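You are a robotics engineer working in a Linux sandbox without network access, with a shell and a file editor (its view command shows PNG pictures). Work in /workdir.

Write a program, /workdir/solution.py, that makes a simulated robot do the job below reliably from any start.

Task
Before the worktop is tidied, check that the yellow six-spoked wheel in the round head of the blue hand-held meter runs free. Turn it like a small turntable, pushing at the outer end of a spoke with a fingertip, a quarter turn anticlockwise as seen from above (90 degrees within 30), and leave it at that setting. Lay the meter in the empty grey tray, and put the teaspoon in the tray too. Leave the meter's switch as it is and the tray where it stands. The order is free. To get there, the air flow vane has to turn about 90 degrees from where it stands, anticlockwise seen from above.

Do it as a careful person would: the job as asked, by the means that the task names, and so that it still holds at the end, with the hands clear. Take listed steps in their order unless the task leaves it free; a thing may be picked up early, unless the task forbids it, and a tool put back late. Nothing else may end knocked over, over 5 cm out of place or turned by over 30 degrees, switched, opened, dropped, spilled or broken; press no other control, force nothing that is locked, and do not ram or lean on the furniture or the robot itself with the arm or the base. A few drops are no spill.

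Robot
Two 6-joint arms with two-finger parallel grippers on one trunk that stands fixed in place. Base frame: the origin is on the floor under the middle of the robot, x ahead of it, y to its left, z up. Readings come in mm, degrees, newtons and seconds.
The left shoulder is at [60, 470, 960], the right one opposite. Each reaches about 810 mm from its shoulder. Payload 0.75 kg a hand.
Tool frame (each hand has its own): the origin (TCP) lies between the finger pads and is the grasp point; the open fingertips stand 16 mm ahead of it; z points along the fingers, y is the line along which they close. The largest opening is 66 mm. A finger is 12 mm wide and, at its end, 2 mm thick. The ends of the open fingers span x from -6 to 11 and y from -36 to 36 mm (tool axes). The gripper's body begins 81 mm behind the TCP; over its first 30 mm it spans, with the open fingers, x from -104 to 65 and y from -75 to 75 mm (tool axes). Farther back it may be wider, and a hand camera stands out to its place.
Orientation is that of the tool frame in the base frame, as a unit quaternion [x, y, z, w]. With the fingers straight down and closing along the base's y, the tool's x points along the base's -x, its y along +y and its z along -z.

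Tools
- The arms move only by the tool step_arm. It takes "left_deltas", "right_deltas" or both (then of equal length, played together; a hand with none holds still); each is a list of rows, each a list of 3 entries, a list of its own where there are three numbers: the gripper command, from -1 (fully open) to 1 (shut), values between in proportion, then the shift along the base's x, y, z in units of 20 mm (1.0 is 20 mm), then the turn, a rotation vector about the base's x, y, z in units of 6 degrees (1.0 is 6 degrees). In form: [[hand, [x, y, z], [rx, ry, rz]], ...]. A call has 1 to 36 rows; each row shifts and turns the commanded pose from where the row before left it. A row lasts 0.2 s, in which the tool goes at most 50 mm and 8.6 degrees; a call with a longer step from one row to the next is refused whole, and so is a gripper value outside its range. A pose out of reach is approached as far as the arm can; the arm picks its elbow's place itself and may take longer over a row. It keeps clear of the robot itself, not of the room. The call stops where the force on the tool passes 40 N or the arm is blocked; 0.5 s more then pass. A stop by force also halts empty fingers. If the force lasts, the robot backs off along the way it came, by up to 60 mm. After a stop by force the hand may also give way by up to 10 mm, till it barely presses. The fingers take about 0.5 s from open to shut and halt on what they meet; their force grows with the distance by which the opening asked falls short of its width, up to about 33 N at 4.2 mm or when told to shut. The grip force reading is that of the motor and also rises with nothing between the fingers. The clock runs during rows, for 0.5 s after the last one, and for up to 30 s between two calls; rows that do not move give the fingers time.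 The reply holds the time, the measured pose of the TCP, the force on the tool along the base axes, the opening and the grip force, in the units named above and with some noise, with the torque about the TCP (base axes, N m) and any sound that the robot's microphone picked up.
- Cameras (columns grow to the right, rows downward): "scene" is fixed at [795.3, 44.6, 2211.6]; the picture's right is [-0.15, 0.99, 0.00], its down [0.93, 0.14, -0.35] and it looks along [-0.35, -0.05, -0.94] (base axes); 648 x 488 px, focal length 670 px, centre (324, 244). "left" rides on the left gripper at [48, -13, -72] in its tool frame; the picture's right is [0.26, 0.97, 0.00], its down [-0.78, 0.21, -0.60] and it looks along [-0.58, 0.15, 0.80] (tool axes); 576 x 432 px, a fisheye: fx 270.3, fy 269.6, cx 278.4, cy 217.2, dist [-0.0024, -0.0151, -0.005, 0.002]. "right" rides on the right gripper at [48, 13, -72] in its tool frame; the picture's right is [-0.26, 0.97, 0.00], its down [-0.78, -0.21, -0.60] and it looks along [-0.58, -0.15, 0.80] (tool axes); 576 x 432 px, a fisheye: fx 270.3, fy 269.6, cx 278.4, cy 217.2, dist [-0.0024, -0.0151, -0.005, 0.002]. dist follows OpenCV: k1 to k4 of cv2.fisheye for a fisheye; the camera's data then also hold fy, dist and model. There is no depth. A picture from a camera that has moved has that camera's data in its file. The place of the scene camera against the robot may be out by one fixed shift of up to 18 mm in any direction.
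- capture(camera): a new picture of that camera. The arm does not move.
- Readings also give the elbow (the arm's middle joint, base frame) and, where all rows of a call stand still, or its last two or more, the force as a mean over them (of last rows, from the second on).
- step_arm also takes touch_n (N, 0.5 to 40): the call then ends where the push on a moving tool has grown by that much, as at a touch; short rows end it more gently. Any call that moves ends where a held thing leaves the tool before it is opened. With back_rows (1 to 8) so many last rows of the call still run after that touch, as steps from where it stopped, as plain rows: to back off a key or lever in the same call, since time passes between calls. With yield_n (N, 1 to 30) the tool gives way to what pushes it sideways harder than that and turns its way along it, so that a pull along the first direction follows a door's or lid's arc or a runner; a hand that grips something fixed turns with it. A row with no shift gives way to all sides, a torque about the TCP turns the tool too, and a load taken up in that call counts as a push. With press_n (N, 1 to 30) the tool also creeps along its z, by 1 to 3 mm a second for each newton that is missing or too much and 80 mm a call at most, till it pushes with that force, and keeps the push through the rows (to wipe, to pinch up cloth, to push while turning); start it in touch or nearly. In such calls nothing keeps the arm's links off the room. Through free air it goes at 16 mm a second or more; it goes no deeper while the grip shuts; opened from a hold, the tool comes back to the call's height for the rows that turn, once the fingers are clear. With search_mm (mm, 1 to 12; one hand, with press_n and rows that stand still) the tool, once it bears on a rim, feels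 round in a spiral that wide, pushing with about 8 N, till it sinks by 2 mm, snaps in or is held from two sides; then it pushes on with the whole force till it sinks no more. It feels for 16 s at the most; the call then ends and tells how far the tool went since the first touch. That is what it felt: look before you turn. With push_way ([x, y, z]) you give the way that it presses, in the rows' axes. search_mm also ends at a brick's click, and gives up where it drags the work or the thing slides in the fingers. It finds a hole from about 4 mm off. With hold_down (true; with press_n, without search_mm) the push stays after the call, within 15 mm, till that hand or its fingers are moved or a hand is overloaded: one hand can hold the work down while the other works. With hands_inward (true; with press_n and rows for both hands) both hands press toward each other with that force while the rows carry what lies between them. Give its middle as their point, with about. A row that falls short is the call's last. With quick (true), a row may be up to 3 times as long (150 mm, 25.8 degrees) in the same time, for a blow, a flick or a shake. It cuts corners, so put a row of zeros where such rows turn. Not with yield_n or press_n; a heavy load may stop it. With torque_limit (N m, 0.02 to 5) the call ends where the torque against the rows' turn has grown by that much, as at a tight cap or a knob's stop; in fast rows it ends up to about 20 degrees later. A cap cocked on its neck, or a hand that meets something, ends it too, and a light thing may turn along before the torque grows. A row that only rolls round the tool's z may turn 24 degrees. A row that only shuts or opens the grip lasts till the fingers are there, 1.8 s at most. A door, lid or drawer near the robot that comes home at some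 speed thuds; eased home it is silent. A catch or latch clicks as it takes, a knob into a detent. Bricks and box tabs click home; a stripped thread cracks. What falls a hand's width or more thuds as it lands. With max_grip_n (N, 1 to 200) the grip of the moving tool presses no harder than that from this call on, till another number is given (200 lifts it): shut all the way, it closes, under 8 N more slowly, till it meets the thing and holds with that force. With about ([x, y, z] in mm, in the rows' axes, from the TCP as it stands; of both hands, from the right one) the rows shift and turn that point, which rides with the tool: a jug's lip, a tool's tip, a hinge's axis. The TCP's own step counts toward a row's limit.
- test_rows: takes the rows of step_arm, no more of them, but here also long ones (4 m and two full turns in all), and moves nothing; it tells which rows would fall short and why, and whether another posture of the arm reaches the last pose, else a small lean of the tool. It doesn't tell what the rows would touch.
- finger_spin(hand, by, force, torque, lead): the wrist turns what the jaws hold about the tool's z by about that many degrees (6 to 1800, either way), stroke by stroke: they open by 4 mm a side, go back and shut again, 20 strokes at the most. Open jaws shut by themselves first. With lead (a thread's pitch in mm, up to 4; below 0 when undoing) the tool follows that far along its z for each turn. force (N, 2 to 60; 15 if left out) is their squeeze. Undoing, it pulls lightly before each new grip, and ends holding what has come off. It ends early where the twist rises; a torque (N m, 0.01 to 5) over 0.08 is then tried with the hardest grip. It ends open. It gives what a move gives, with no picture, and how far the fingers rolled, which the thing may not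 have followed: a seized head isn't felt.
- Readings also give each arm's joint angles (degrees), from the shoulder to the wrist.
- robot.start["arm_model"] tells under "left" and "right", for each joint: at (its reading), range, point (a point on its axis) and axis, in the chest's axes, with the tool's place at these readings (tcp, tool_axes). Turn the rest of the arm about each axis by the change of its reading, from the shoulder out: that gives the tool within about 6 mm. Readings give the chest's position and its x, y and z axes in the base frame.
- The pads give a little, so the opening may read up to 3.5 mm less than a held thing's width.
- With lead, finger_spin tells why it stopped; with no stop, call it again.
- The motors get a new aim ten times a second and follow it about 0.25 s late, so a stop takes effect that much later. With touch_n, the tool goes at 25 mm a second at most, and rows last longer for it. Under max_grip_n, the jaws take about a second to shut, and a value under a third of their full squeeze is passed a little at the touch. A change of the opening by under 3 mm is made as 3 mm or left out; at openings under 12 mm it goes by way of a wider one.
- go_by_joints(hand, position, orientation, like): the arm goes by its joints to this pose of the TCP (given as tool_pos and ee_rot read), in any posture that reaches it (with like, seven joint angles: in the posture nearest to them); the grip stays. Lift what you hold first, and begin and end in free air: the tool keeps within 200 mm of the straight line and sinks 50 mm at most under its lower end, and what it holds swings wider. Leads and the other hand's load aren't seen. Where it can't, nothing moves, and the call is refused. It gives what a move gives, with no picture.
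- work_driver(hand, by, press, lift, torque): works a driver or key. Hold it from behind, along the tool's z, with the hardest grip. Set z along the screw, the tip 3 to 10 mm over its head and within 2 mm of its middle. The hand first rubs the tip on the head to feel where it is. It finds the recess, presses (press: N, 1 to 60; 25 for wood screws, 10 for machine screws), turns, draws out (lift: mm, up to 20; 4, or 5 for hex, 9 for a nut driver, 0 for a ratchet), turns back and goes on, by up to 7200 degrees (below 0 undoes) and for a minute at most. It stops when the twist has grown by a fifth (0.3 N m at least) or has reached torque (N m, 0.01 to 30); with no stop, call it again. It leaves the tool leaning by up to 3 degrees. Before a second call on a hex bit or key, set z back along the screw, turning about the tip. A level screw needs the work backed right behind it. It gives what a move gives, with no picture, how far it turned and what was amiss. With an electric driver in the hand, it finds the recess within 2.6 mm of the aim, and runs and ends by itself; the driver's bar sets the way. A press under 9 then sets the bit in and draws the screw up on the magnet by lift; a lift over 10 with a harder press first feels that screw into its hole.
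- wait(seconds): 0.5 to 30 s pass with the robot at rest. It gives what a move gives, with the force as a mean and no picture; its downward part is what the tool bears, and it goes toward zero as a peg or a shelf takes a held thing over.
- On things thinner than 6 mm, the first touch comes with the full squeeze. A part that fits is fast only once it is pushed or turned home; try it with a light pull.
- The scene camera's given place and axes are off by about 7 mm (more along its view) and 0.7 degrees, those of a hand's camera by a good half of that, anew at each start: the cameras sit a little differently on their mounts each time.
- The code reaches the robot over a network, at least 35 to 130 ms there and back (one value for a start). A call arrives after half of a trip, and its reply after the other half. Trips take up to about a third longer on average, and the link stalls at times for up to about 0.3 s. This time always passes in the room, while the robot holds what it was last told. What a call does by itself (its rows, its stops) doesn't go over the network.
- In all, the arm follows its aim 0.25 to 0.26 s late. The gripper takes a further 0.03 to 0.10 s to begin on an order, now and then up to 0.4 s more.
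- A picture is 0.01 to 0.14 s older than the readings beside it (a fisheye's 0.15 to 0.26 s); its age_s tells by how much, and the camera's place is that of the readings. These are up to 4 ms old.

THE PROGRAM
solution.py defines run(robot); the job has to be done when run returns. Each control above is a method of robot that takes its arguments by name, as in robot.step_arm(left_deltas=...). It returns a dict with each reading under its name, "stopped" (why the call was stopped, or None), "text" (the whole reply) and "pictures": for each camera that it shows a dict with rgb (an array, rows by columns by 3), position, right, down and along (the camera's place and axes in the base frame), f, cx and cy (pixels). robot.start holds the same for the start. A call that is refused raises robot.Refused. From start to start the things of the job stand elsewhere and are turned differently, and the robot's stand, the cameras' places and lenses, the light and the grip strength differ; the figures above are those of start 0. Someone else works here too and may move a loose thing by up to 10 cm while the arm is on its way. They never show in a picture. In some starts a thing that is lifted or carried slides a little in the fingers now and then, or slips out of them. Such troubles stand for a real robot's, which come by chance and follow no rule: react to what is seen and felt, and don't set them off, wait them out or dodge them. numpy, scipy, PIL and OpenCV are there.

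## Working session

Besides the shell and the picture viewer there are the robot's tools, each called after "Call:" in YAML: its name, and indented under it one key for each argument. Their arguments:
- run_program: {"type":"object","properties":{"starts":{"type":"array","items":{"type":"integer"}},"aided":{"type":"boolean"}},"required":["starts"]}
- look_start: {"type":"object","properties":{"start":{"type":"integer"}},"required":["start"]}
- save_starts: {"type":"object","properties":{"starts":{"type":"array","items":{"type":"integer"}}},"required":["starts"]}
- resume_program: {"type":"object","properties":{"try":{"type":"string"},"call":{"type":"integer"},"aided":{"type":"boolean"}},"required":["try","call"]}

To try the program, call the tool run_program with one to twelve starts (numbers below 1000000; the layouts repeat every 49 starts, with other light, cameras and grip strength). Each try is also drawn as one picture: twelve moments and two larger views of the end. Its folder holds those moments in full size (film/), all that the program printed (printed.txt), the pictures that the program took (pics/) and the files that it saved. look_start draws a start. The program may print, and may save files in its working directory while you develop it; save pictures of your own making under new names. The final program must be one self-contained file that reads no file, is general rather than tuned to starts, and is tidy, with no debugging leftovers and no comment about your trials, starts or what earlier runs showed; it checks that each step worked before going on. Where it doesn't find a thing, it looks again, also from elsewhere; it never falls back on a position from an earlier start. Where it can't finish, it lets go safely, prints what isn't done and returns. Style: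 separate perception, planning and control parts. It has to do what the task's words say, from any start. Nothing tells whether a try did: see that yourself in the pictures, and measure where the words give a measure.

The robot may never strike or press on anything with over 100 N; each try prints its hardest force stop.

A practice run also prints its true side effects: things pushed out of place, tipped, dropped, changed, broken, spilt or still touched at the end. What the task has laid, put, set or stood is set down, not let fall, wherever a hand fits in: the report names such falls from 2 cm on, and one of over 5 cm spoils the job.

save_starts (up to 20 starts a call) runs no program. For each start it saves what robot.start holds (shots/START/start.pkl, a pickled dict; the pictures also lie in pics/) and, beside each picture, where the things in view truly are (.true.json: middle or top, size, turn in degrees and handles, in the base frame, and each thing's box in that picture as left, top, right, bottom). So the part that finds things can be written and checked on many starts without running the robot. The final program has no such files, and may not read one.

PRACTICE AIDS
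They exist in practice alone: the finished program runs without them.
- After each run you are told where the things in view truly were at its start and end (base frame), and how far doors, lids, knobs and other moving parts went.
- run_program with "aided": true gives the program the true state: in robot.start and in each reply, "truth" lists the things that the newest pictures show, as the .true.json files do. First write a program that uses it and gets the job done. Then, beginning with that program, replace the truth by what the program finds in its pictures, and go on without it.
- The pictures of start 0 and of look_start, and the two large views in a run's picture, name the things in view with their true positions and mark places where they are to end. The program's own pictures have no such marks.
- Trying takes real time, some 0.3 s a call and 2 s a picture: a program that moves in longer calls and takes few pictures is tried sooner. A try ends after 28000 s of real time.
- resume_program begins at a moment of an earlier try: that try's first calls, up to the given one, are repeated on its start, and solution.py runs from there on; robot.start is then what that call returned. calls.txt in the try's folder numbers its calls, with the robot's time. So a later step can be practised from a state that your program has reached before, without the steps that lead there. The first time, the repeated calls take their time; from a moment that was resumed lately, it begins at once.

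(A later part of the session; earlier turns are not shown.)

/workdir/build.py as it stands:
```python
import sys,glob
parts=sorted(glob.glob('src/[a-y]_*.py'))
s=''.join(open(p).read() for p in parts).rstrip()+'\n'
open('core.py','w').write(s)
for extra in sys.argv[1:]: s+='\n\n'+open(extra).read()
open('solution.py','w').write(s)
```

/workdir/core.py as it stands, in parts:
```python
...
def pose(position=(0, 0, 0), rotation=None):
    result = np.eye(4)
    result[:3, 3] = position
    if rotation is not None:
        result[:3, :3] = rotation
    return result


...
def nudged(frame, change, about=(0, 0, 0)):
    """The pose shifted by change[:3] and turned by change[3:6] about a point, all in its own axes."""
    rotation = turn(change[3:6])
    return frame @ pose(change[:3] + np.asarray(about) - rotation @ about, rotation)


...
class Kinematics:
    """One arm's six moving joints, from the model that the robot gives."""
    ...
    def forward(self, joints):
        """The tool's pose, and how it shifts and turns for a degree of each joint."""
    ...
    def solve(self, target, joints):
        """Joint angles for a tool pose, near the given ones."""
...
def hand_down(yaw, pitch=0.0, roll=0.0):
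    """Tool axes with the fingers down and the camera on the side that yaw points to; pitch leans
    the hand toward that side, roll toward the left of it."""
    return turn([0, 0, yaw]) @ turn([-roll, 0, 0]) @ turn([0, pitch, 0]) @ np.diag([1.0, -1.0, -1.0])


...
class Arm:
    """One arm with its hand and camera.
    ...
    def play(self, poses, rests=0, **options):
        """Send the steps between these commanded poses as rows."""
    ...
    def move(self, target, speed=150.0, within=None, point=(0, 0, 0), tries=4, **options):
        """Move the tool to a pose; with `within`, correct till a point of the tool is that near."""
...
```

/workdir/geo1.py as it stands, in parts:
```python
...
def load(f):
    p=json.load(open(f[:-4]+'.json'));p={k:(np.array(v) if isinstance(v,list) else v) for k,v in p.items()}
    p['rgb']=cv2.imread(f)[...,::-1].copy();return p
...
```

View /workdir/view/a.png

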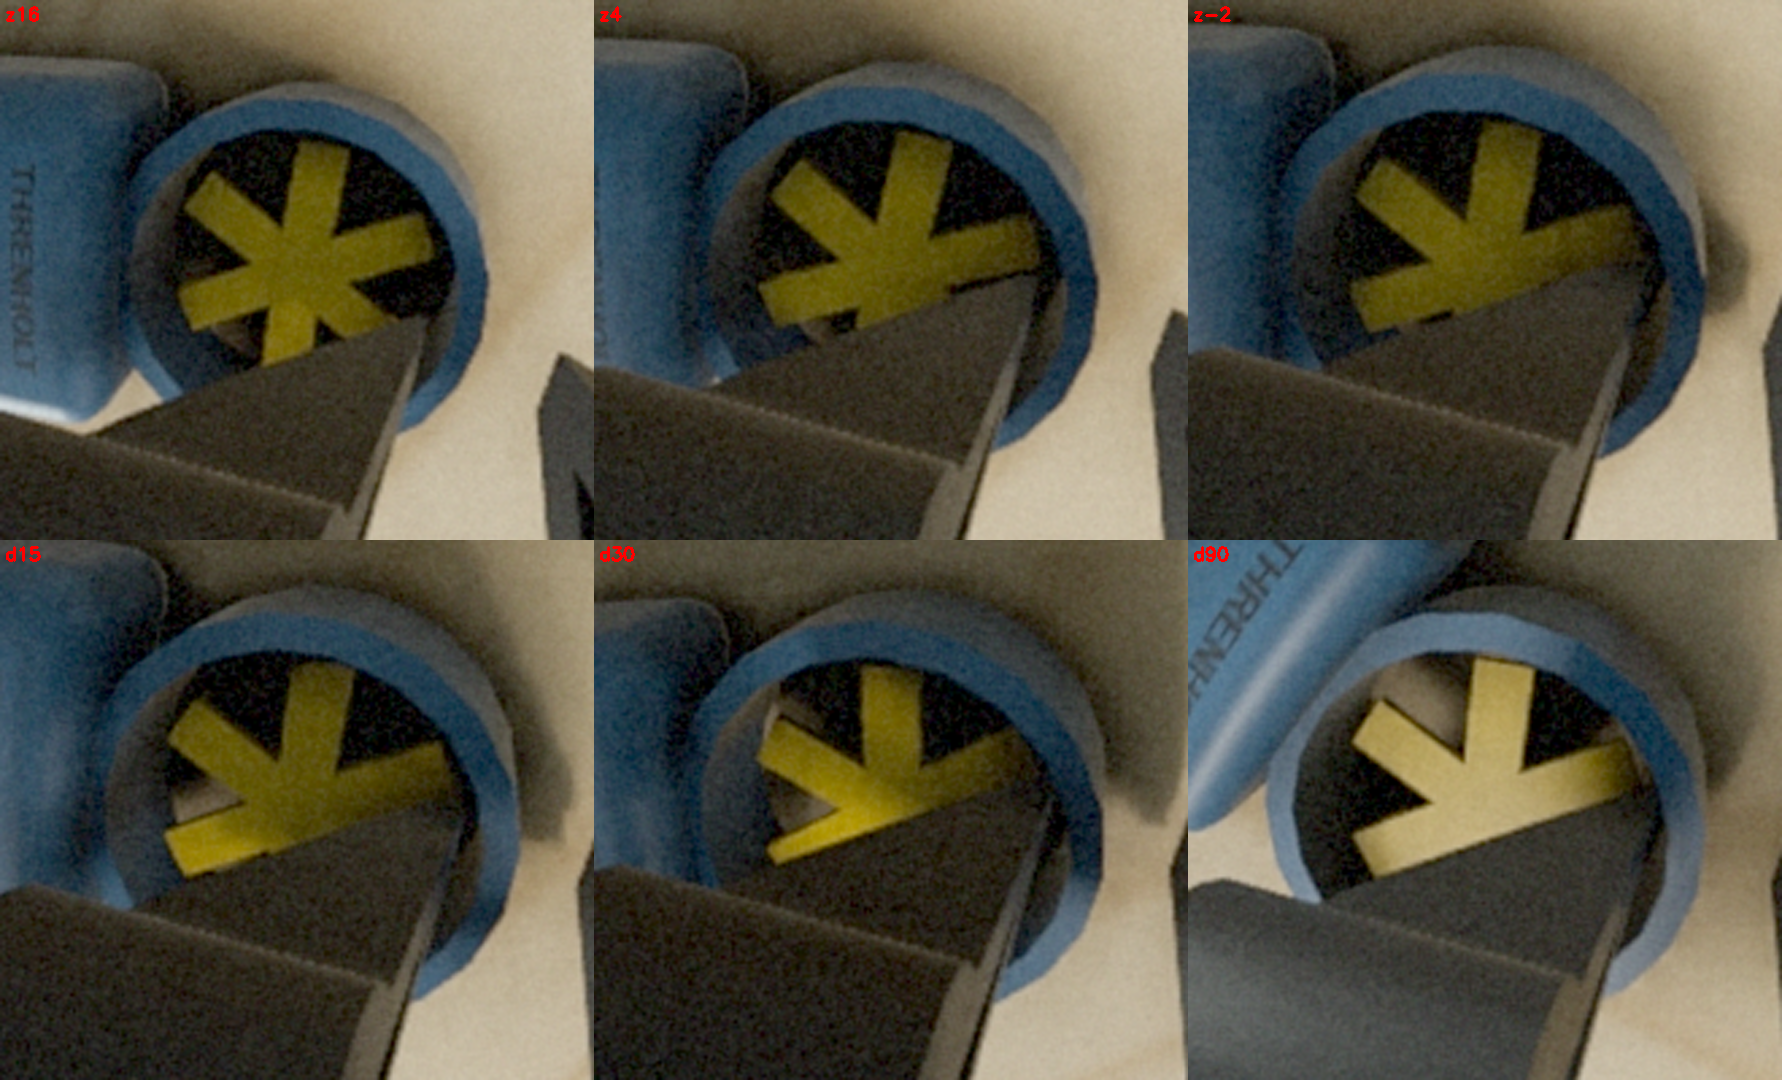

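```bash
cd /workdir; cat > an2.py <<'E'
import sys,pickle
from core import *
np.set_printoptions(precision=2,suppress=True,linewidth=200)
L,S=pickle.load(open(sys.argv[1]+'/log.pkl','rb'))
st=pickle.load(open(f'shots/{int(sys.argv[1].split("start")[1])%49}/start.pkl','rb'));K=Kinematics(st,'left')
for b,lag,goal,a in S[:int(sys.argv[2])]:
    T=K.forward(a)[0];G=K.forward(goal)[0]
    print(T[:3,3].round(1),'err',(T[:3,3]-G[:3,3]).round(1),'travel',goal-b,'over',(a-goal)*np.sign(goal-b))
E
python3 an2.py runs/006_start2 26
```

```text
[ 368.2  257.6 1011.4] err [-2.2  1.3 -3.6] travel [-14.43   5.68  15.65   0.03 -21.97  95.69] over [-0.46  0.52  0.05 -0.81 -0.81  0.61]
[319.9 242.2 983.9] err [0.7 0.4 4.9] travel [ 4.08 -4.92 12.11  5.19 -8.38  5.15] over [-0.09  0.38 -0.53 -0.08 -0.63 -0.19]
[318.4 241.3 976.7] err [-0.8 -0.5 -2.3] travel [ 0.09  0.38  0.53  0.08 -0.63  0.19] over [ 0.23  0.09  0.33 -0.15  0.38  0.38]
[319.4 241.8 981.2] err [0.2 0.  2.2] travel [-0.23 -0.09 -0.33  0.15  0.38 -0.38] over [0.05 0.27 0.11 0.04 0.1  0.22]
[319.2 242.1 977.2] err [ 0.   0.3 -1.8] travel [ 0.05  0.27  0.11 -0.04 -0.1   0.22] over [-0.03  0.15  0.17  0.02  0.16  0.2 ]
[319.2 243.1 958.5] err [-0.2 -0.5  1. ] travel [ 0.02  1.41  2.22 -0.37 -2.98  0.08] over [ 0.08 -0.06 -0.12 -0.02 -0.14  0.08]
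[319.1 244.5 956.6] err [-0.3  0.9 -0.9] travel [-0.08  0.06  0.12 -0.02 -0.14 -0.08] over [ 0.1   0.04  0.15 -0.04 -0.01  0.29]
[320.7 242.6 958.6] err [ 1.3 -1.   1.1] travel [ 0.1  -0.04 -0.15 -0.04 -0.01  0.29] over [ 0.13 -0.07  0.31  0.24  0.01  0.05]
[320.  244.9 957.7] err [0.6 1.3 0.2] travel [-0.13 -0.07  0.31  0.24  0.01 -0.05] over [ 0.1   0.09  0.07 -0.23 -0.   -0.12]
[318.8 243.6 943.9] err [-1.4 -0.1 -1.9] travel [ 0.08  0.83  1.41  0.18 -2.46 -0.1 ] over [0.08 0.08 0.29 0.13 0.17 0.17]
[319.9 244.  947.6] err [-0.3  0.3  1.8] travel [-0.08 -0.08 -0.29 -0.13  0.17  0.17] over [-0.13  0.28  0.04  0.28  0.19  0.47]
[322.2 242.5 945.2] err [ 2.  -1.2 -0.6] travel [-0.13  0.28  0.04  0.28 -0.19 -0.47] over [ 0.23  0.27 -0.21  0.33  0.32  0.15]
[319.7 243.5 946.1] err [-0.5 -0.2  0.3] travel [ 0.23 -0.27  0.21 -0.33  0.32  0.15] over [ 0.   -0.06 -0.13 -0.12  0.28 -0.22]
[321.4 242.7 943. ] err [ 1.9 -1.7  3.5] travel [ 0.03  0.21  1.1  -0.21 -1.54  0.14] over [ 0.15 -0.28 -0.39  0.22  0.1   0.13]
[320.6 243.  942.9] err [ 1.1 -1.4  3.4] travel [-0.15  0.28  0.39  0.22  0.1  -0.13] over [-0.25 -0.34 -0.3  -0.33 -0.02 -0.28]
[318.5 244.6 939.2] err [-1.   0.2 -0.3] travel [-0.25  0.34  0.3   0.33  0.02 -0.28] over [0.12 0.01 0.06 0.37 0.17 0.68]
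[318.3 244.4 939. ] err [-1.2 -0.  -0.5] travel [ 0.12 -0.01 -0.06 -0.37 -0.17  0.68] over [ 0.26  0.03 -0.13  0.25 -0.04  0.25]
[321.6 239.5 939. ] err [-0.8  0.4 -0.3] travel [ 0.19  0.85 -1.14  0.11 -0.16 14.96] over [-0.06 -0.08 -0.18  0.17  0.01  0.63]
[322.3 238.7 939. ] err [-0.1 -0.4 -0.3] travel [ 0.06  0.08 -0.18 -0.17  0.01 -0.63] over [-0.03  0.12  0.08 -0.16  0.07  0.36]
[328.4 235.  938.4] err [ 0.8  0.4 -1. ] travel [   0.22    1.4    -1.89   -0.51    0.91 -344.32] over [ 0.17  0.46  0.42  0.59  0.49 -4.04]
[328.1 234.7 938.4] err [ 0.5  0.1 -1. ] travel [-0.17 -0.46  0.42  0.59 -0.49 -4.04] over [-0.33 -0.43 -0.38 -0.76 -0.42 -3.57]
[327.6 233.1 938.2] err [ 0.  -1.5 -1.2] travel [-0.33 -0.43  0.38  0.76 -0.42 -3.57] over [-0.77 -0.42 -0.34 -1.12 -0.16 -3.52]
[326.6 232.8 938.3] err [-1.  -1.8 -1.1] travel [-0.77 -0.42  0.34  1.12 -0.16 -3.52] over [-0.97 -0.34 -0.26 -1.23 -0.2  -3.51]
[331.  226.3 938.9] err [-2.4 -3.8 -0.3] travel [-1.    0.95 -1.4   1.21  0.17 11.49] over [-0.62  0.3   0.33  0.14  0.29 -0.02]
[332.3 227.8 939. ] err [-1.1 -2.3 -0.2] travel [-0.62 -0.3   0.33 -0.14 -0.29  0.02] over [-0.24 -0.01  0.04 -0.3   0.24  0.11]
[332.7 228.8 938.8] err [-0.7 -1.3 -0.4] travel [-0.24 -0.01 -0.04 -0.3   0.24 -0.11] over [-0.22  0.03 -0.12 -0.02 -0.28 -0.08]
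```

```bash
cd /workdir; cat > x2.py <<'E'
import pickle
np.set_printoptions(precision=2,suppress=True,linewidth=160)
def run(robot):
    rng=np.random.default_rng(1)
    arm=Arm(robot,'left');K=arm.kinematics
    c=pose([440,200,1000],hand_down(150,20));arm.move(c)
    cmd=arm.joints+arm.lag;D=[]
    for rate in (0.12,0.3,0.8):
        for i in range(14):
            goal=K.solve(nudged(c,np.r_[rng.normal(size=3)*2.5,0,0,rng.normal()*.5]),arm.joints)
            b=arm.joints.copy();tr=goal-b
            end=np.where(abs(tr)>.08,goal+np.sign(tr)*arm.band,cmd)
            n=int(np.ceil(abs(end-cmd).max()/rate))+1
            arm.play([K.forward(cmd+s*(end-cmd))[0] for s in np.linspace(0,1,n+1)],1)
            D.append((rate,b,goal,end,arm.joints.copy()));cmd=end
    pickle.dump(D,open('servo.pkl','wb'))
    for rate in (0.12,0.3,0.8):
        d=[x for x in D if x[0]==rate]
        tr=np.array([x[2]-x[1] for x in d]);lag=np.array([x[3]-x[4] for x in d]);mv=np.array([x[4]-x[1] for x in d])
        up=[lag[(mv[:,j]>.1)&(tr[:,j]>0),j] for j in range(6)];dn=[lag[(mv[:,j]<-.1)&(tr[:,j]<0),j] for j in range(6)]
        print(rate,'half',np.array([(u.mean()-v.mean())/2 for u,v in zip(up,dn)]),'sd',np.array([np.r_[u-u.mean(),v-v.mean()].std() for u,v in zip(up,dn)]))
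E
python3 build.py x2.py
```

```text
(no output)
```

Call:
run_program:
  starts: [0,2,5]

```text
start 0: the program ran to its end; ended at 120 s after 43 calls; force stops 0; side effects: none; picture: runs/007_start0/film.png
truly, at the start (base frame, mm): air flow vane middle [376.0, 311.0, 925.0], turned to -0.0 degrees (shut 0.0, open 360.0); air flow meter middle [437.0, 310.0, 929.0], turned 89.0 degrees; door kit tray top [468.0, -114.0, 918.0], turned 180.0 degrees; teaspoon middle [515.0, -346.0, 922.0], turned 102.0 degrees; door kit tray middle [468.0, -114.0, 935.0], turned 180.0 degrees; air flow meter switch middle [497.0, 308.0, 956.0], turned to -0.0 degrees (shut 0.0, open 50.0); oak knob middle [655.0, 310.0, 929.0], turned -90.0 degrees; first wood screw middle [700.0, 210.0, 973.0], slid to -0.0 (shut 0.0, open 20.0); second wood screw middle [700.0, 110.0, 973.0], slid to -0.0 (shut 0.0, open 20.0); fixing rail middle [700.0, 110.0, 938.0], turned -90.0 degrees
truly, at the end (base frame, mm): air flow vane middle [376.0, 311.0, 925.0], turned to -0.0 degrees (shut 0.0, open 360.0); air flow meter middle [437.0, 310.0, 929.0], turned 89.0 degrees; door kit tray top [468.0, -114.0, 918.0], turned 180.0 degrees; teaspoon middle [515.0, -346.0, 922.0], turned 102.0 degrees; air flow meter switch middle [497.0, 308.0, 956.0], turned to -0.0 degrees (shut 0.0, open 50.0); oak knob middle [655.0, 310.0, 929.0], turned -90.0 degrees; door kit tray middle [468.0, -114.0, 935.0], turned 180.0 degrees; first wood screw middle [700.0, 210.0, 973.0], slid to -0.0 (shut 0.0, open 20.0); second wood screw middle [700.0, 110.0, 973.0], slid to -0.0 (shut 0.0, open 20.0); fixing rail middle [700.0, 110.0, 938.0], turned -90.0 degrees; third wood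 screw middle [700.0, 10.0, 953.0], slid to 20.5 (shut 0.0, open 20.0); driver battery release key middle [711.0, 414.0, 951.0], turned to -0.0 degrees (shut 0.0, open 14.0); cross screwdriver middle [800.0, 90.0, 929.0], turned -87.0 degrees; battery pack middle [708.0, 471.0, 951.0], turned -85.0 degrees
truly, parts that move: air flow vane turns from 0 (shut) to 360 (open) degrees: -0 at the start, -0 to -0 on the way, -0 at the end; air flow meter switch turns from 0 (shut) to 50 (open) degrees: -0 at the start, -0 to -0 on the way, -0 at the end; first wood screw slides from 0 (shut) to 20 (open) mm: -0 at the start, -0 to -0 on the way, -0 at the end; second wood screw slides from 0 (shut) to 20 (open) mm: -0 at the start, -0 to -0 on the way, -0 at the end; third wood screw slides from 0 (shut) to 20 (open) mm: 20.5 at the start, 20.5 to 20.5 on the way, 20.5 at the end; driver battery release key turns from 0 (shut) to 14 (open) degrees: -0 at the start, -0 to -0 on the way, -0 at the end
0.12 half [0.13 0.98 0.31 0.06 0.14 0.17] sd [0.15 0.18 0.31 0.13 0.26 0.3 ]
0.3 half [ 0.15  1.03  0.33 -0.14  0.1   0.23] sd [0.06 0.15 0.18 0.06 0.16 0.22]
0.8 half [ 0.16  0.95  0.36 -0.03  0.16  0.16] sd [0.12 0.1  0.2  0.12 0.19 0.3 ]

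start 2: the program ran to its end; ended at 120 s after 43 calls; force stops 0; side effects: none; picture: runs/007_start2/film.png
truly, at the start (base frame, mm): air flow vane middle [351.0, 248.0, 925.0], turned to -0.0 degrees (shut 0.0, open 360.0); air flow meter middle [408.0, 270.0, 929.0], turned 110.0 degrees; door kit tray top [397.0, 4.0, 918.0], turned 81.0 degrees; teaspoon middle [346.0, -301.0, 922.0], turned 31.0 degrees; door kit tray middle [397.0, 4.0, 935.0], turned 81.0 degrees; air flow meter switch middle [464.0, 290.0, 956.0], turned to -0.0 degrees (shut 0.0, open 50.0); first wood screw middle [600.0, 210.0, 973.0], slid to -0.0 (shut 0.0, open 20.0); oak knob middle [555.0, 310.0, 929.0], turned -90.0 degrees; second wood screw middle [600.0, 110.0, 973.0], slid to -0.0 (shut 0.0, open 20.0); third wood screw middle [600.0, 10.0, 953.0], slid to 20.5 (shut 0.0, open 20.0); first panel cam middle [585.0, -220.0, 933.0], turned to 0.0 degrees (shut 0.0, open 180.0); fixing rail middle [600.0, 110.0, 938.0], turned -90.0 degrees; driver battery release key middle [611.0, 413.0, 951.0], turned to -0.0 degrees (shut 0.0, open 14.0); first standing dowel middle [660.0, -160.0, 946.0], slid to 0.0 (shut 0.0, open 11.0); drawer side panel middle [620.0, -280.0, 924.0], turned -90.0 degrees; second panel cam middle [585.0, -340.0, 933.0], turned to 0.0 degrees (shut 0.0, open 180.0)
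truly, at the end (base frame, mm): air flow vane middle [351.0, 248.0, 925.0], turned to -0.0 degrees (shut 0.0, open 360.0); air flow meter middle [408.0, 270.0, 929.0], turned 110.0 degrees; door kit tray top [397.0, 4.0, 918.0], turned 81.0 degrees; teaspoon middle [346.0, -301.0, 922.0], turned 31.0 degrees; air flow meter switch middle [464.0, 290.0, 956.0], turned to -0.0 degrees (shut 0.0, open 50.0); first wood screw middle [600.0, 210.0, 973.0], slid to -0.0 (shut 0.0, open 20.0); oak knob middle [555.0, 310.0, 929.0], turned -90.0 degrees; second wood screw middle [600.0, 110.0, 973.0], slid to -0.0 (shut 0.0, open 20.0); fixing rail middle [600.0, 110.0, 938.0], turned -90.0 degrees; door kit tray middle [397.0, 4.0, 935.0], turned 81.0 degrees; third wood screw middle [600.0, 10.0, 953.0], slid to 20.5 (shut 0.0, open 20.0); cross screwdriver middle [700.0, 90.0, 929.0], turned -87.0 degrees; driver battery release key middle [611.0, 413.0, 951.0], turned to -0.0 degrees (shut 0.0, open 14.0); battery pack middle [608.0, 471.0, 951.0], turned -85.0 degrees; first panel cam middle [585.0, -220.0, 933.0], turned to 0.0 degrees (shut 0.0, open 180.0); cordless driver trigger middle [724.0, 449.0, 951.0], slid to -0.0 (shut 0.0, open 7.0)
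truly, parts that move: air flow vane turns from 0 (shut) to 360 (open) degrees: -0 at the start, -0 to -0 on the way, -0 at the end; air flow meter switch turns from 0 (shut) to 50 (open) degrees: -0 at the start, -0 to -0 on the way, -0 at the end; first wood screw slides from 0 (shut) to 20 (open) mm: -0 at the start, -0 to -0 on the way, -0 at the end; second wood screw slides from 0 (shut) to 20 (open) mm: -0 at the start, -0 to -0 on the way, -0 at the end; third wood screw slides from 0 (shut) to 20 (open) mm: 20.5 at the start, 20.5 to 20.5 on the way, 20.5 at the end; first panel cam turns from 0 (shut) to 180 (open) degrees: 0 at the start, 0 to 0 on the way, 0 at the end; driver battery release key turns from 0 (shut) to 14 (open) degrees: -0 at the start, -0 to -0 on the way, -0 at the end; first standing dowel slides from 0 (shut) to 11 (open) mm: 0 at the start, 0 to 0 on the way, 0 at the end
0.12 half [0.17 0.95 0.47 0.01 0.13 0.1 ] sd [0.08 0.16 0.26 0.09 0.25 0.15]
0.3 half [0.17 1.04 0.38 0.05 0.22 0.18] sd [0.07 0.12 0.26 0.16 0.18 0.17]
0.8 half [0.18 0.99 0.57 0.07 0.1  0.08] sd [0.08 0.14 0.21 0.15 0.25 0.23]

start 5: the program ran to its end; ended at 111 s after 43 calls; force stops 0; side effects: none; picture: runs/007_start5/film.png
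truly, at the start (base frame, mm): air flow vane middle [366.0, 236.0, 925.0], turned to -0.0 degrees (shut 0.0, open 360.0); air flow meter middle [388.0, 179.0, 929.0], turned 21.0 degrees; door kit tray top [390.0, -51.0, 918.0], turned 93.0 degrees; teaspoon middle [465.0, -245.0, 922.0], turned 15.0 degrees; air flow meter switch middle [410.0, 123.0, 956.0], turned to -0.0 degrees (shut 0.0, open 50.0); door kit tray middle [390.0, -51.0, 935.0], turned 93.0 degrees; second wood screw middle [650.0, 110.0, 973.0], slid to -0.0 (shut 0.0, open 20.0); first panel cam middle [635.0, -220.0, 933.0], turned to 0.0 degrees (shut 0.0, open 180.0); third wood screw middle [650.0, 10.0, 953.0], slid to 20.5 (shut 0.0, open 20.0); first wood screw middle [650.0, 210.0, 973.0], slid to -0.0 (shut 0.0, open 20.0); fixing rail middle [650.0, 110.0, 938.0], turned -90.0 degrees; oak knob middle [605.0, 310.0, 929.0], turned -90.0 degrees
truly, at the end (base frame, mm): air flow vane middle [366.0, 236.0, 925.0], turned to -0.0 degrees (shut 0.0, open 360.0); air flow meter middle [388.0, 179.0, 929.0], turned 21.0 degrees; door kit tray top [390.0, -51.0, 918.0], turned 93.0 degrees; teaspoon middle [465.0, -245.0, 922.0], turned 15.0 degrees; air flow meter switch middle [410.0, 123.0, 956.0], turned to -0.0 degrees (shut 0.0, open 50.0); oak knob middle [605.0, 310.0, 929.0], turned -90.0 degrees; first wood screw middle [650.0, 210.0, 973.0], slid to -0.0 (shut 0.0, open 20.0); door kit tray middle [390.0, -51.0, 935.0], turned 93.0 degrees; second wood screw middle [650.0, 110.0, 973.0], slid to -0.0 (shut 0.0, open 20.0); fixing rail middle [650.0, 110.0, 938.0], turned -90.0 degrees; third wood screw middle [650.0, 10.0, 953.0], slid to 20.5 (shut 0.0, open 20.0); driver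 battery release key middle [661.0, 413.0, 951.0], turned to -0.0 degrees (shut 0.0, open 14.0); cross screwdriver middle [750.0, 90.0, 929.0], turned -87.0 degrees; battery pack middle [658.0, 471.0, 951.0], turned -85.0 degrees; first panel cam middle [635.0, -220.0, 933.0], turned to 0.0 degrees (shut 0.0, open 180.0); cordless driver trigger middle [774.0, 449.0, 951.0], slid to -0.0 (shut 0.0, open 7.0)
truly, parts that move: air flow vane turns from 0 (shut) to 360 (open) degrees: -0 at the start, -0 to -0 on the way, -0 at the end; air flow meter switch turns from 0 (shut) to 50 (open) degrees: -0 at the start, -0 to -0 on the way, -0 at the end; second wood screw slides from 0 (shut) to 20 (open) mm: -0 at the start, -0 to -0 on the way, -0 at the end; first panel cam turns from 0 (shut) to 180 (open) degrees: 0 at the start, 0 to 0 on the way, 0 at the end; third wood screw slides from 0 (shut) to 20 (open) mm: 20.5 at the start, 20.5 to 20.5 on the way, 20.5 at the end; first wood screw slides from 0 (shut) to 20 (open) mm: -0 at the start, -0 to -0 on the way, -0 at the end; driver battery release key turns from 0 (shut) to 14 (open) degrees: -0 at the start, -0 to -0 on the way, -0 at the end; cordless driver trigger slides from 0 (shut) to 7 (open) mm: -0 at the start, -0 to -0 on the way, -0 at the end
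0.12 half [0.13 0.89 0.33 0.14 0.07 0.18] sd [0.12 0.16 0.17 0.13 0.23 0.21]
solution.py:531: RuntimeWarning: Mean of empty slice.
  print(rate,'half',np.array([(u.mean()-v.mean())/2 for u,v in zip(up,dn)]),'sd',np.array([np.r_[u-u.mean(),v-v.mean()].std() for u,v in zip(up,dn)]))
  ret = ret.dtype.type(ret / rcount)
0.3 half [0.08 0.98 0.38  nan 0.15 0.16] sd [0.07 0.08 0.15 0.1  0.16 0.06]
0.8 half [ 0.14  1.01  0.42 -0.06  0.17  0.23] sd [0.11 0.08 0.12 0.12 0.12 0.2 ]
```

```bash
cd /workdir && ls -la . src runs view | head -100 && cat build.py && wc -l src/*.py
```

```text
.:
total 152
drwxr-xr-x  8 agent agent  4096 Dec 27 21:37 .
drwxr-xr-x 22 root  root   4096 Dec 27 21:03 ..
-rw-r--r--  1 agent agent  1441 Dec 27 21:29 an1.py
-rw-r--r--  1 agent agent   453 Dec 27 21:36 an2.py
-rw-r--r--  1 agent agent   231 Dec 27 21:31 build.py
-rw-r--r--  1 agent agent  1391 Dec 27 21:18 cam.py
-rw-r--r--  1 agent agent 24177 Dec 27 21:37 core.py
-rw-r--r--  1 agent agent  1413 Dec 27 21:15 explib.py
-rw-r--r--  1 agent agent   691 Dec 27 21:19 geo1.py
-rw-r--r--  1 agent agent  3842 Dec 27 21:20 geo2.py
-rw-r--r--  1 agent agent  4556 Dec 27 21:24 geo3.py
-rw-r--r--  1 agent agent   969 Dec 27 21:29 kin.py
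-rw-r--r--  1 agent agent   872 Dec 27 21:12 mont.py
drwxr-xr-x  2 agent agent  4096 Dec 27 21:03 pics
drwxr-xr-x  9 agent agent  4096 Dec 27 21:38 runs
drwxr-xr-x 40 agent agent  4096 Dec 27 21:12 shots
-rw-r--r--  1 agent agent   528 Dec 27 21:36 showlog.py
-rw-r--r--  1 agent agent 25414 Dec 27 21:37 solution.py
drwxr-xr-x  2 agent agent  4096 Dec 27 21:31 src
drwxr-xr-x  3 agent agent  4096 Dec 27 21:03 start0
-rw-r--r--  1 agent agent   997 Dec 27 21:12 summ.py
-rw-r--r--  1 agent agent   644 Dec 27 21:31 t1.py
-rw-r--r--  1 agent agent  2258 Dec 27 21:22 tol.py
drwxr-xr-x  2 agent agent  4096 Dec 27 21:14 view
-rw-r--r--  1 agent agent  3320 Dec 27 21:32 x1.py
-rw-r--r--  1 agent agent  1235 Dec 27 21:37 x2.py

runs:
total 36
drwxr-xr-x 9 agent agent 4096 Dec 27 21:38 .
drwxr-xr-x 8 agent agent 4096 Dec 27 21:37 ..
drwxr-xr-x 4 agent agent 4096 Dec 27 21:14 003_start0
drwxr-xr-x 4 agent agent 4096 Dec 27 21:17 004_start0
drwxr-xr-x 4 agent agent 4096 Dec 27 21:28 005_start2
drwxr-xr-x 4 agent agent 4096 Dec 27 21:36 006_start2
drwxr-xr-x 4 agent agent 4096 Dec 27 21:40 007_start0
drwxr-xr-x 4 agent agent 4096 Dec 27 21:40 007_start2
drwxr-xr-x 4 agent agent 4096 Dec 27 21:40 007_start5

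src:
total 40
drwxr-xr-x 2 agent agent 4096 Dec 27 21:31 .
drwxr-xr-x 8 agent agent 4096 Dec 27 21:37 ..
-rw-r--r-- 1 agent agent 3648 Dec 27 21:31 a_head.py
-rw-r--r-- 1 agent agent 8648 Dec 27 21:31 b_view.py
-rw-r--r-- 1 agent agent 4078 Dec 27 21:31 c_meter.py
-rw-r--r-- 1 agent agent 3238 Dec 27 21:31 e_kin.py
-rw-r--r-- 1 agent agent 4566 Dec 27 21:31 g_arm.py

view:
total 18968
drwxr-xr-x 2 agent agent    4096 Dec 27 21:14 .
drwxr-xr-x 8 agent agent    4096 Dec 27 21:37 ..
-rw-r--r-- 1 agent agent 2491290 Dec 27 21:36 a.png
-rw-r--r-- 1 agent agent 4125678 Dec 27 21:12 scene0.png
-rw-r--r-- 1 agent agent 4321585 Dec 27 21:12 scene1.png
-rw-r--r-- 1 agent agent 4265361 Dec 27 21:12 scene2.png
-rw-r--r-- 1 agent agent 4196050 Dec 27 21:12 scene3.png
import sys,glob
parts=sorted(glob.glob('src/[a-y]_*.py'))
s=''.join(open(p).read() for p in parts).rstrip()+'\n'
open('core.py','w').write(s)
for extra in sys.argv[1:]: s+='\n\n'+open(extra).read()
open('solution.py','w').write(s)
  113 src/a_head.py
  165 src/b_view.py
   79 src/c_meter.py
   62 src/e_kin.py
   90 src/g_arm.py
  509 total
```

```bash
cd /workdir && cat src/a_head.py src/b_view.py
```

```text
"""Turn the air flow meter's wheel a quarter turn, then lay the meter and the teaspoon in the tray.

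Lengths are in mm and angles in degrees. A pose is a 4 x 4 matrix. The frame of a thing has its
origin under the thing's middle on the surface it lies on, x along its length and z up.
"""
import itertools

import cv2
import numpy as np
from scipy.ndimage import map_coordinates
from scipy.spatial.transform import Rotation

# ======================================================================================
# Shapes and sizes
# ======================================================================================

WORKTOP_Z = 915.0

# Meter: x points to the round head.
METER_HALF = np.array([89.0, 28.0])
BODY_X, BODY_HALF_WIDTH, BODY_TOP = (-89.0, 33.0), 26.0, 28.0
DISPLAY_X, DISPLAY_HALF_WIDTH = (-13.6, 12.6), 21.5
SWITCH_X, SWITCH_HALF_WIDTH, SWITCH_TOP = (-72.0, -46.0), 9.0, 52.0
HUB = np.array([61.0, 0.0, 10.6])
RING_INNER, RING_OUTER, RING_TOP = 23.7, 27.8, 19.6
SPOKE_LENGTH, SPOKE_HALF_WIDTH, SPOKE_PITCH = 20.1, 3.65, 60.0

TRAY_HALF, TRAY_WALL, TRAY_TOP, TRAY_FLOOR = np.array([110.0, 80.0]), 5.0, 40.0, 3.0

# Hand, in the tool frame. A finger is a wedge that ends in a thin edge along x.
FULL_OPENING = 66.0
TIP_Z, TIP_X, TIP_INSET = 16.0, (-0.7, 8.7), 0.6
CAMERA_MOUNT = {
    "left": ([48.2, -12.9, -71.6], [0.256, 0.9667, 0.0], [-0.577, 0.153, 0.8023]),
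    "right": ([48.3, 12.9, -71.8], [-0.256, 0.9667, 0.0], [-0.577, -0.153, 0.8023]),
}


class Trouble(Exception):
    """A step did not work."""


# ======================================================================================
# Geometry
# ======================================================================================

def pose(position=(0, 0, 0), rotation=None):
    result = np.eye(4)
    result[:3, 3] = position
    if rotation is not None:
        result[:3, :3] = rotation
    return result


def turn(vector):
    """Rotation matrix of a rotation vector."""
    return Rotation.from_rotvec(np.radians(vector)).as_matrix()


def turn_between(start, end):
    """Rotation vector that takes one pose's axes to another's."""
    return np.degrees(Rotation.from_matrix(end[:3, :3] @ start[:3, :3].T).as_rotvec())


def flat_pose(x, y, yaw, z=WORKTOP_Z):
    return pose([x, y, z], turn([0, 0, yaw]))


def yaw_of(frame):
    return np.degrees(np.arctan2(frame[1, 0], frame[0, 0]))


def apply(frame, points):
    return np.asarray(points, float) @ frame[:3, :3].T + frame[:3, 3]


def inverse(frame):
    return pose(-frame[:3, :3].T @ frame[:3, 3], frame[:3, :3].T)


def raised(frame, height):
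    return pose([0, 0, height]) @ frame


def nudged(frame, change, about=(0, 0, 0)):
    """The pose shifted by change[:3] and turned by change[3:6] about a point, all in its own axes."""
    rotation = turn(change[3:6])
    return frame @ pose(change[:3] + np.asarray(about) - rotation @ about, rotation)


def heading(angle):
    angle = np.radians(angle)
    return np.stack([np.cos(angle), np.sin(angle), np.zeros_like(angle)], -1)


def wrap(angle, period=360.0):
    return (angle + period / 2) % period - period / 2


def unit(vectors):
    return vectors / np.maximum(np.linalg.norm(vectors, axis=-1, keepdims=True), 1e-9)


def grid(*axes):
    return np.array(list(itertools.product(*axes)), float)


def finger_section(height, opening):
    """Extent (x from, x to, |y| from, |y| to) of a finger at a height above its tip."""
    pad = opening / 2 - TIP_INSET
    return (TIP_X[0] - 0.36 * height, TIP_X[1] + 0.22 * height + 0.5 * np.maximum(height - 45, 0),
            pad + 0.05 * height, pad + 1.5 + 0.35 * np.minimum(height, 50))


# ======================================================================================
# Perception
# ======================================================================================

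class View:
    """A picture with its camera's pose; a hand's picture also knows where the fingers are."""

    def __init__(self, picture, camera=None, tool=None, opening=FULL_OPENING):
        self.picture, self.tool, self.opening = picture, tool, opening
        if camera is None:
            axes = np.array([picture["right"], picture["down"], picture["along"]]).T
            camera = pose(picture["position"], Rotation.from_matrix(axes).as_matrix())
        self.camera = camera
        self.fisheye = picture.get("model") == "fisheye"
        self.focal = np.array([picture["f"], picture.get("fy", picture["f"])])
        self.centre = np.array([picture["cx"], picture["cy"]])
        self.rgb = cv2.GaussianBlur(np.asarray(picture["rgb"], np.float32), (0, 0), 0.7)

    def project(self, points):
        local = apply(inverse(self.camera), points)
        if not self.fisheye:
            return self.centre + self.focal * local[..., :2] / local[..., 2:]
        radius = np.maximum(np.hypot(local[..., 0], local[..., 1]), 1e-9)
        angle = np.arctan2(radius, local[..., 2])
        bent = angle * np.polyval([*self.picture["dist"][::-1], 1.0], angle ** 2)
        return self.centre + self.focal * local[..., :2] * (bent / radius)[..., None]

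    def in_picture(self, pixels, border=4):
        rows, columns = self.rgb.shape[:2]
        inside = np.all((pixels > border) & (pixels < [columns - border, rows - border]), -1)
        if self.fisheye:
            inside &= np.linalg.norm(pixels - [columns / 2, rows / 2], axis=-1) < 0.485 * columns - border
        return inside

    def behind_fingers(self, points, margin=1.0):
        hidden = np.zeros(points.shape[:-1], bool)
        if self.tool is None:
            return hidden
        eye = apply(inverse(self.tool), self.camera[:3, 3])
        rays = apply(inverse(self.tool), points) - eye
        for height in np.arange(0, 76, 3.0):
            share = (TIP_Z - height - eye[2]) / np.maximum(rays[..., 2], 1e-6)
            x, y = eye[0] + share * rays[..., 0], np.abs(eye[1] + share * rays[..., 1])
            x0, x1, y0, y1 = finger_section(height, self.opening)
            hidden |= (share < 1.05) & (x > x0 - margin) & (x < x1 + margin) & (y > y0 - margin) & (y < y1 + margin)
        return hidden

    def sees(self, points):
        return self.in_picture(self.project(points)) & ~self.behind_fingers(points)

    def sample(self, image, pixels):
        return map_coordinates(image, [pixels[..., 1], pixels[..., 0]], order=1, mode="nearest")


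class Outline:
    """Points on a thing's edges, each with the edge's direction, its outward side and the
    index of the picture channel that drops across it."""

    def __init__(self):
        self.points, self.tangents, self.outward = np.empty((3, 0, 3))
        self.channel = np.empty(0, int)

    def add(self, points, tangents, outward, channel):
        self.points = np.r_[self.points, points]
        self.tangents = np.r_[self.tangents, np.broadcast_to(tangents, points.shape)]
        self.outward = np.r_[self.outward, np.broadcast_to(outward, points.shape)]
        self.channel = np.r_[self.channel, np.full(len(points), channel)]

    def add_line(self, start, end, outward, channel, count):
        start, end = np.asarray(start, float), np.asarray(end, float)
        shares = np.linspace(0.12, 0.88, count)[:, None]
        self.add(start + shares * (end - start), unit(end - start), outward, channel)

    def in_picture(self, view, frame):
        """Pixels of the points, and the outward normals of the edges there."""
        pixels = view.project(apply(frame, self.points))
        along = view.project(apply(frame, self.points + 0.1 * self.tangents)) - pixels
        normals = unit(along[:, ::-1] * [1, -1])
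        outward = view.project(apply(frame, self.points + 0.1 * self.outward)) - pixels
        return pixels, normals * np.where((normals * outward).sum(1) < 0, -1, 1)[:, None]

    def profiles(self, view, channels, pixels):
        """Channel values at pixels, which are indexed by the outline's points first."""
        values = np.zeros(pixels.shape[:-1])
        for index in np.unique(self.channel):
            chosen = self.channel == index
            values[chosen] = view.sample(channels[index], pixels[chosen])
        return values


def fit_outline(view, channels, model, spread, reaches, contrast):
    """Fit a model to the picture's edges.

    model(change) gives (outline, pose, which points show); spread is the change to be expected in
    each parameter, reaches the search distances in pixels, round by round.
    Returns the change and which points lie on an edge.
    """
    spread = np.asarray(spread, float)
    change = np.zeros(len(spread))

    def pixels_at(values):
        outline, frame, _ = model(values)
        return view.project(apply(frame, outline.points))

    for reach in reaches:
        outline, frame, showing = model(change)
        pixels, normals = outline.in_picture(view, frame)
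        offsets = np.arange(-reach - 0.75, reach + 0.76, 0.25)
        values = outline.profiles(view, channels, pixels[:, None] + offsets[:, None] * normals[:, None])
        drops, offsets = values[:, :-6] - values[:, 6:], offsets[3:-3]
        best = (drops * (1 - 0.4 * (offsets / reach) ** 2)).argmax(1)
        near = np.abs(offsets - offsets[best, None]) <= 1.5
        peak = np.where(near, drops, 0).max(1)
        weights = np.where(near, np.maximum(drops - 0.7 * peak[:, None], 0), 0)
        misses = (weights * offsets).sum(1) / np.maximum(weights.sum(1), 1e-9)
        found = showing() & (peak > contrast) & (np.abs(misses) < reach - 0.25)
        slopes = np.stack([((pixels_at(change + 0.01 * step) - pixels) * normals).sum(1) / 0.01
                           for step in np.eye(len(spread))], 1)
        step, noise = np.zeros(len(spread)), max(0.5, reach / 4)
        for _ in range(6):
            trust = found / (noise ** 2 + (misses - slopes @ step) ** 2)
            step = np.linalg.solve(slopes.T @ (slopes * trust[:, None]) + np.diag(spread ** -2),
                                   slopes.T @ (trust * misses) - change / spread ** 2)
        change = change + step
    return change, found & (np.abs(misses - slopes @ step) < 1.0)


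def edge_scores(view, channels, outline, frames, showing, limit):
    """How well the outline lies on edges at each of several nearby poses."""
    _, normals = outline.in_picture(view, frames[len(frames) // 2])
    pixels = view.project(np.einsum("fij,pj->pfi", frames[:, :3, :3], outline.points) + frames[:, :3, 3])
    drops = (outline.profiles(view, channels, pixels - 2 * normals[:, None])
             - outline.profiles(view, channels, pixels + 2 * normals[:, None]))
    return np.clip(drops[showing], -limit, limit).mean(0) / limit


def nominal_mount(side):
    position, right, along = (np.array(vector) for vector in CAMERA_MOUNT[side])
    return pose(position, Rotation.from_matrix(np.c_[right, np.cross(along, right), along]).as_matrix())


def measure_mount(picture, side):
    """The hand camera's pose in the tool frame, from the outline of the open fingers.
    Also returns the share of that outline that was found."""
    outline = Outline()
    heights = np.linspace(1.5, 24, 14)[:, None]
    for sign in (1, -1):
        pad = sign * (FULL_OPENING / 2 - TIP_INSET)
        for corner, slope, outward in (([TIP_X[1], sign * 35.3, TIP_Z], [0.21, sign * 0.42, -1], [1, 0, 0]),
                                       ([TIP_X[0], pad, TIP_Z], [-0.35, sign * 0.1, -1], [-1, -sign, 0])):
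            outline.add(corner + heights * slope, slope, outward, 0)
        outline.add_line([TIP_X[0] + 1, pad, TIP_Z], [TIP_X[1] - 1, pad, TIP_Z], [0, -sign, 1], 0, 7)
    view = View(picture, nominal_mount(side))
    darkness = -view.rgb.max(2)
    everywhere = np.ones(len(outline.points), bool)
    shifts = grid(np.arange(-9, 9.1, 0.75), np.arange(-7.5, 7.6, 0.75), np.arange(-10, 10.1, 2))
    frames = np.tile(np.eye(4), (len(shifts), 1, 1))
    frames[:, :3, 3] = shifts
    start = frames[edge_scores(view, [-np.log(25 - darkness)], outline, frames, everywhere, 0.6).argmax()]
    eye = view.camera[:3, 3]
    change, found = fit_outline(view, [darkness], lambda c: (outline, nudged(start, c, eye), lambda: everywhere),
                                [3, 3, 3, 0.15, 0.15, 0.15], (5, 3, 2, 2), 12)
    return inverse(nudged(start, change, eye)) @ view.camera, found.mean()
```

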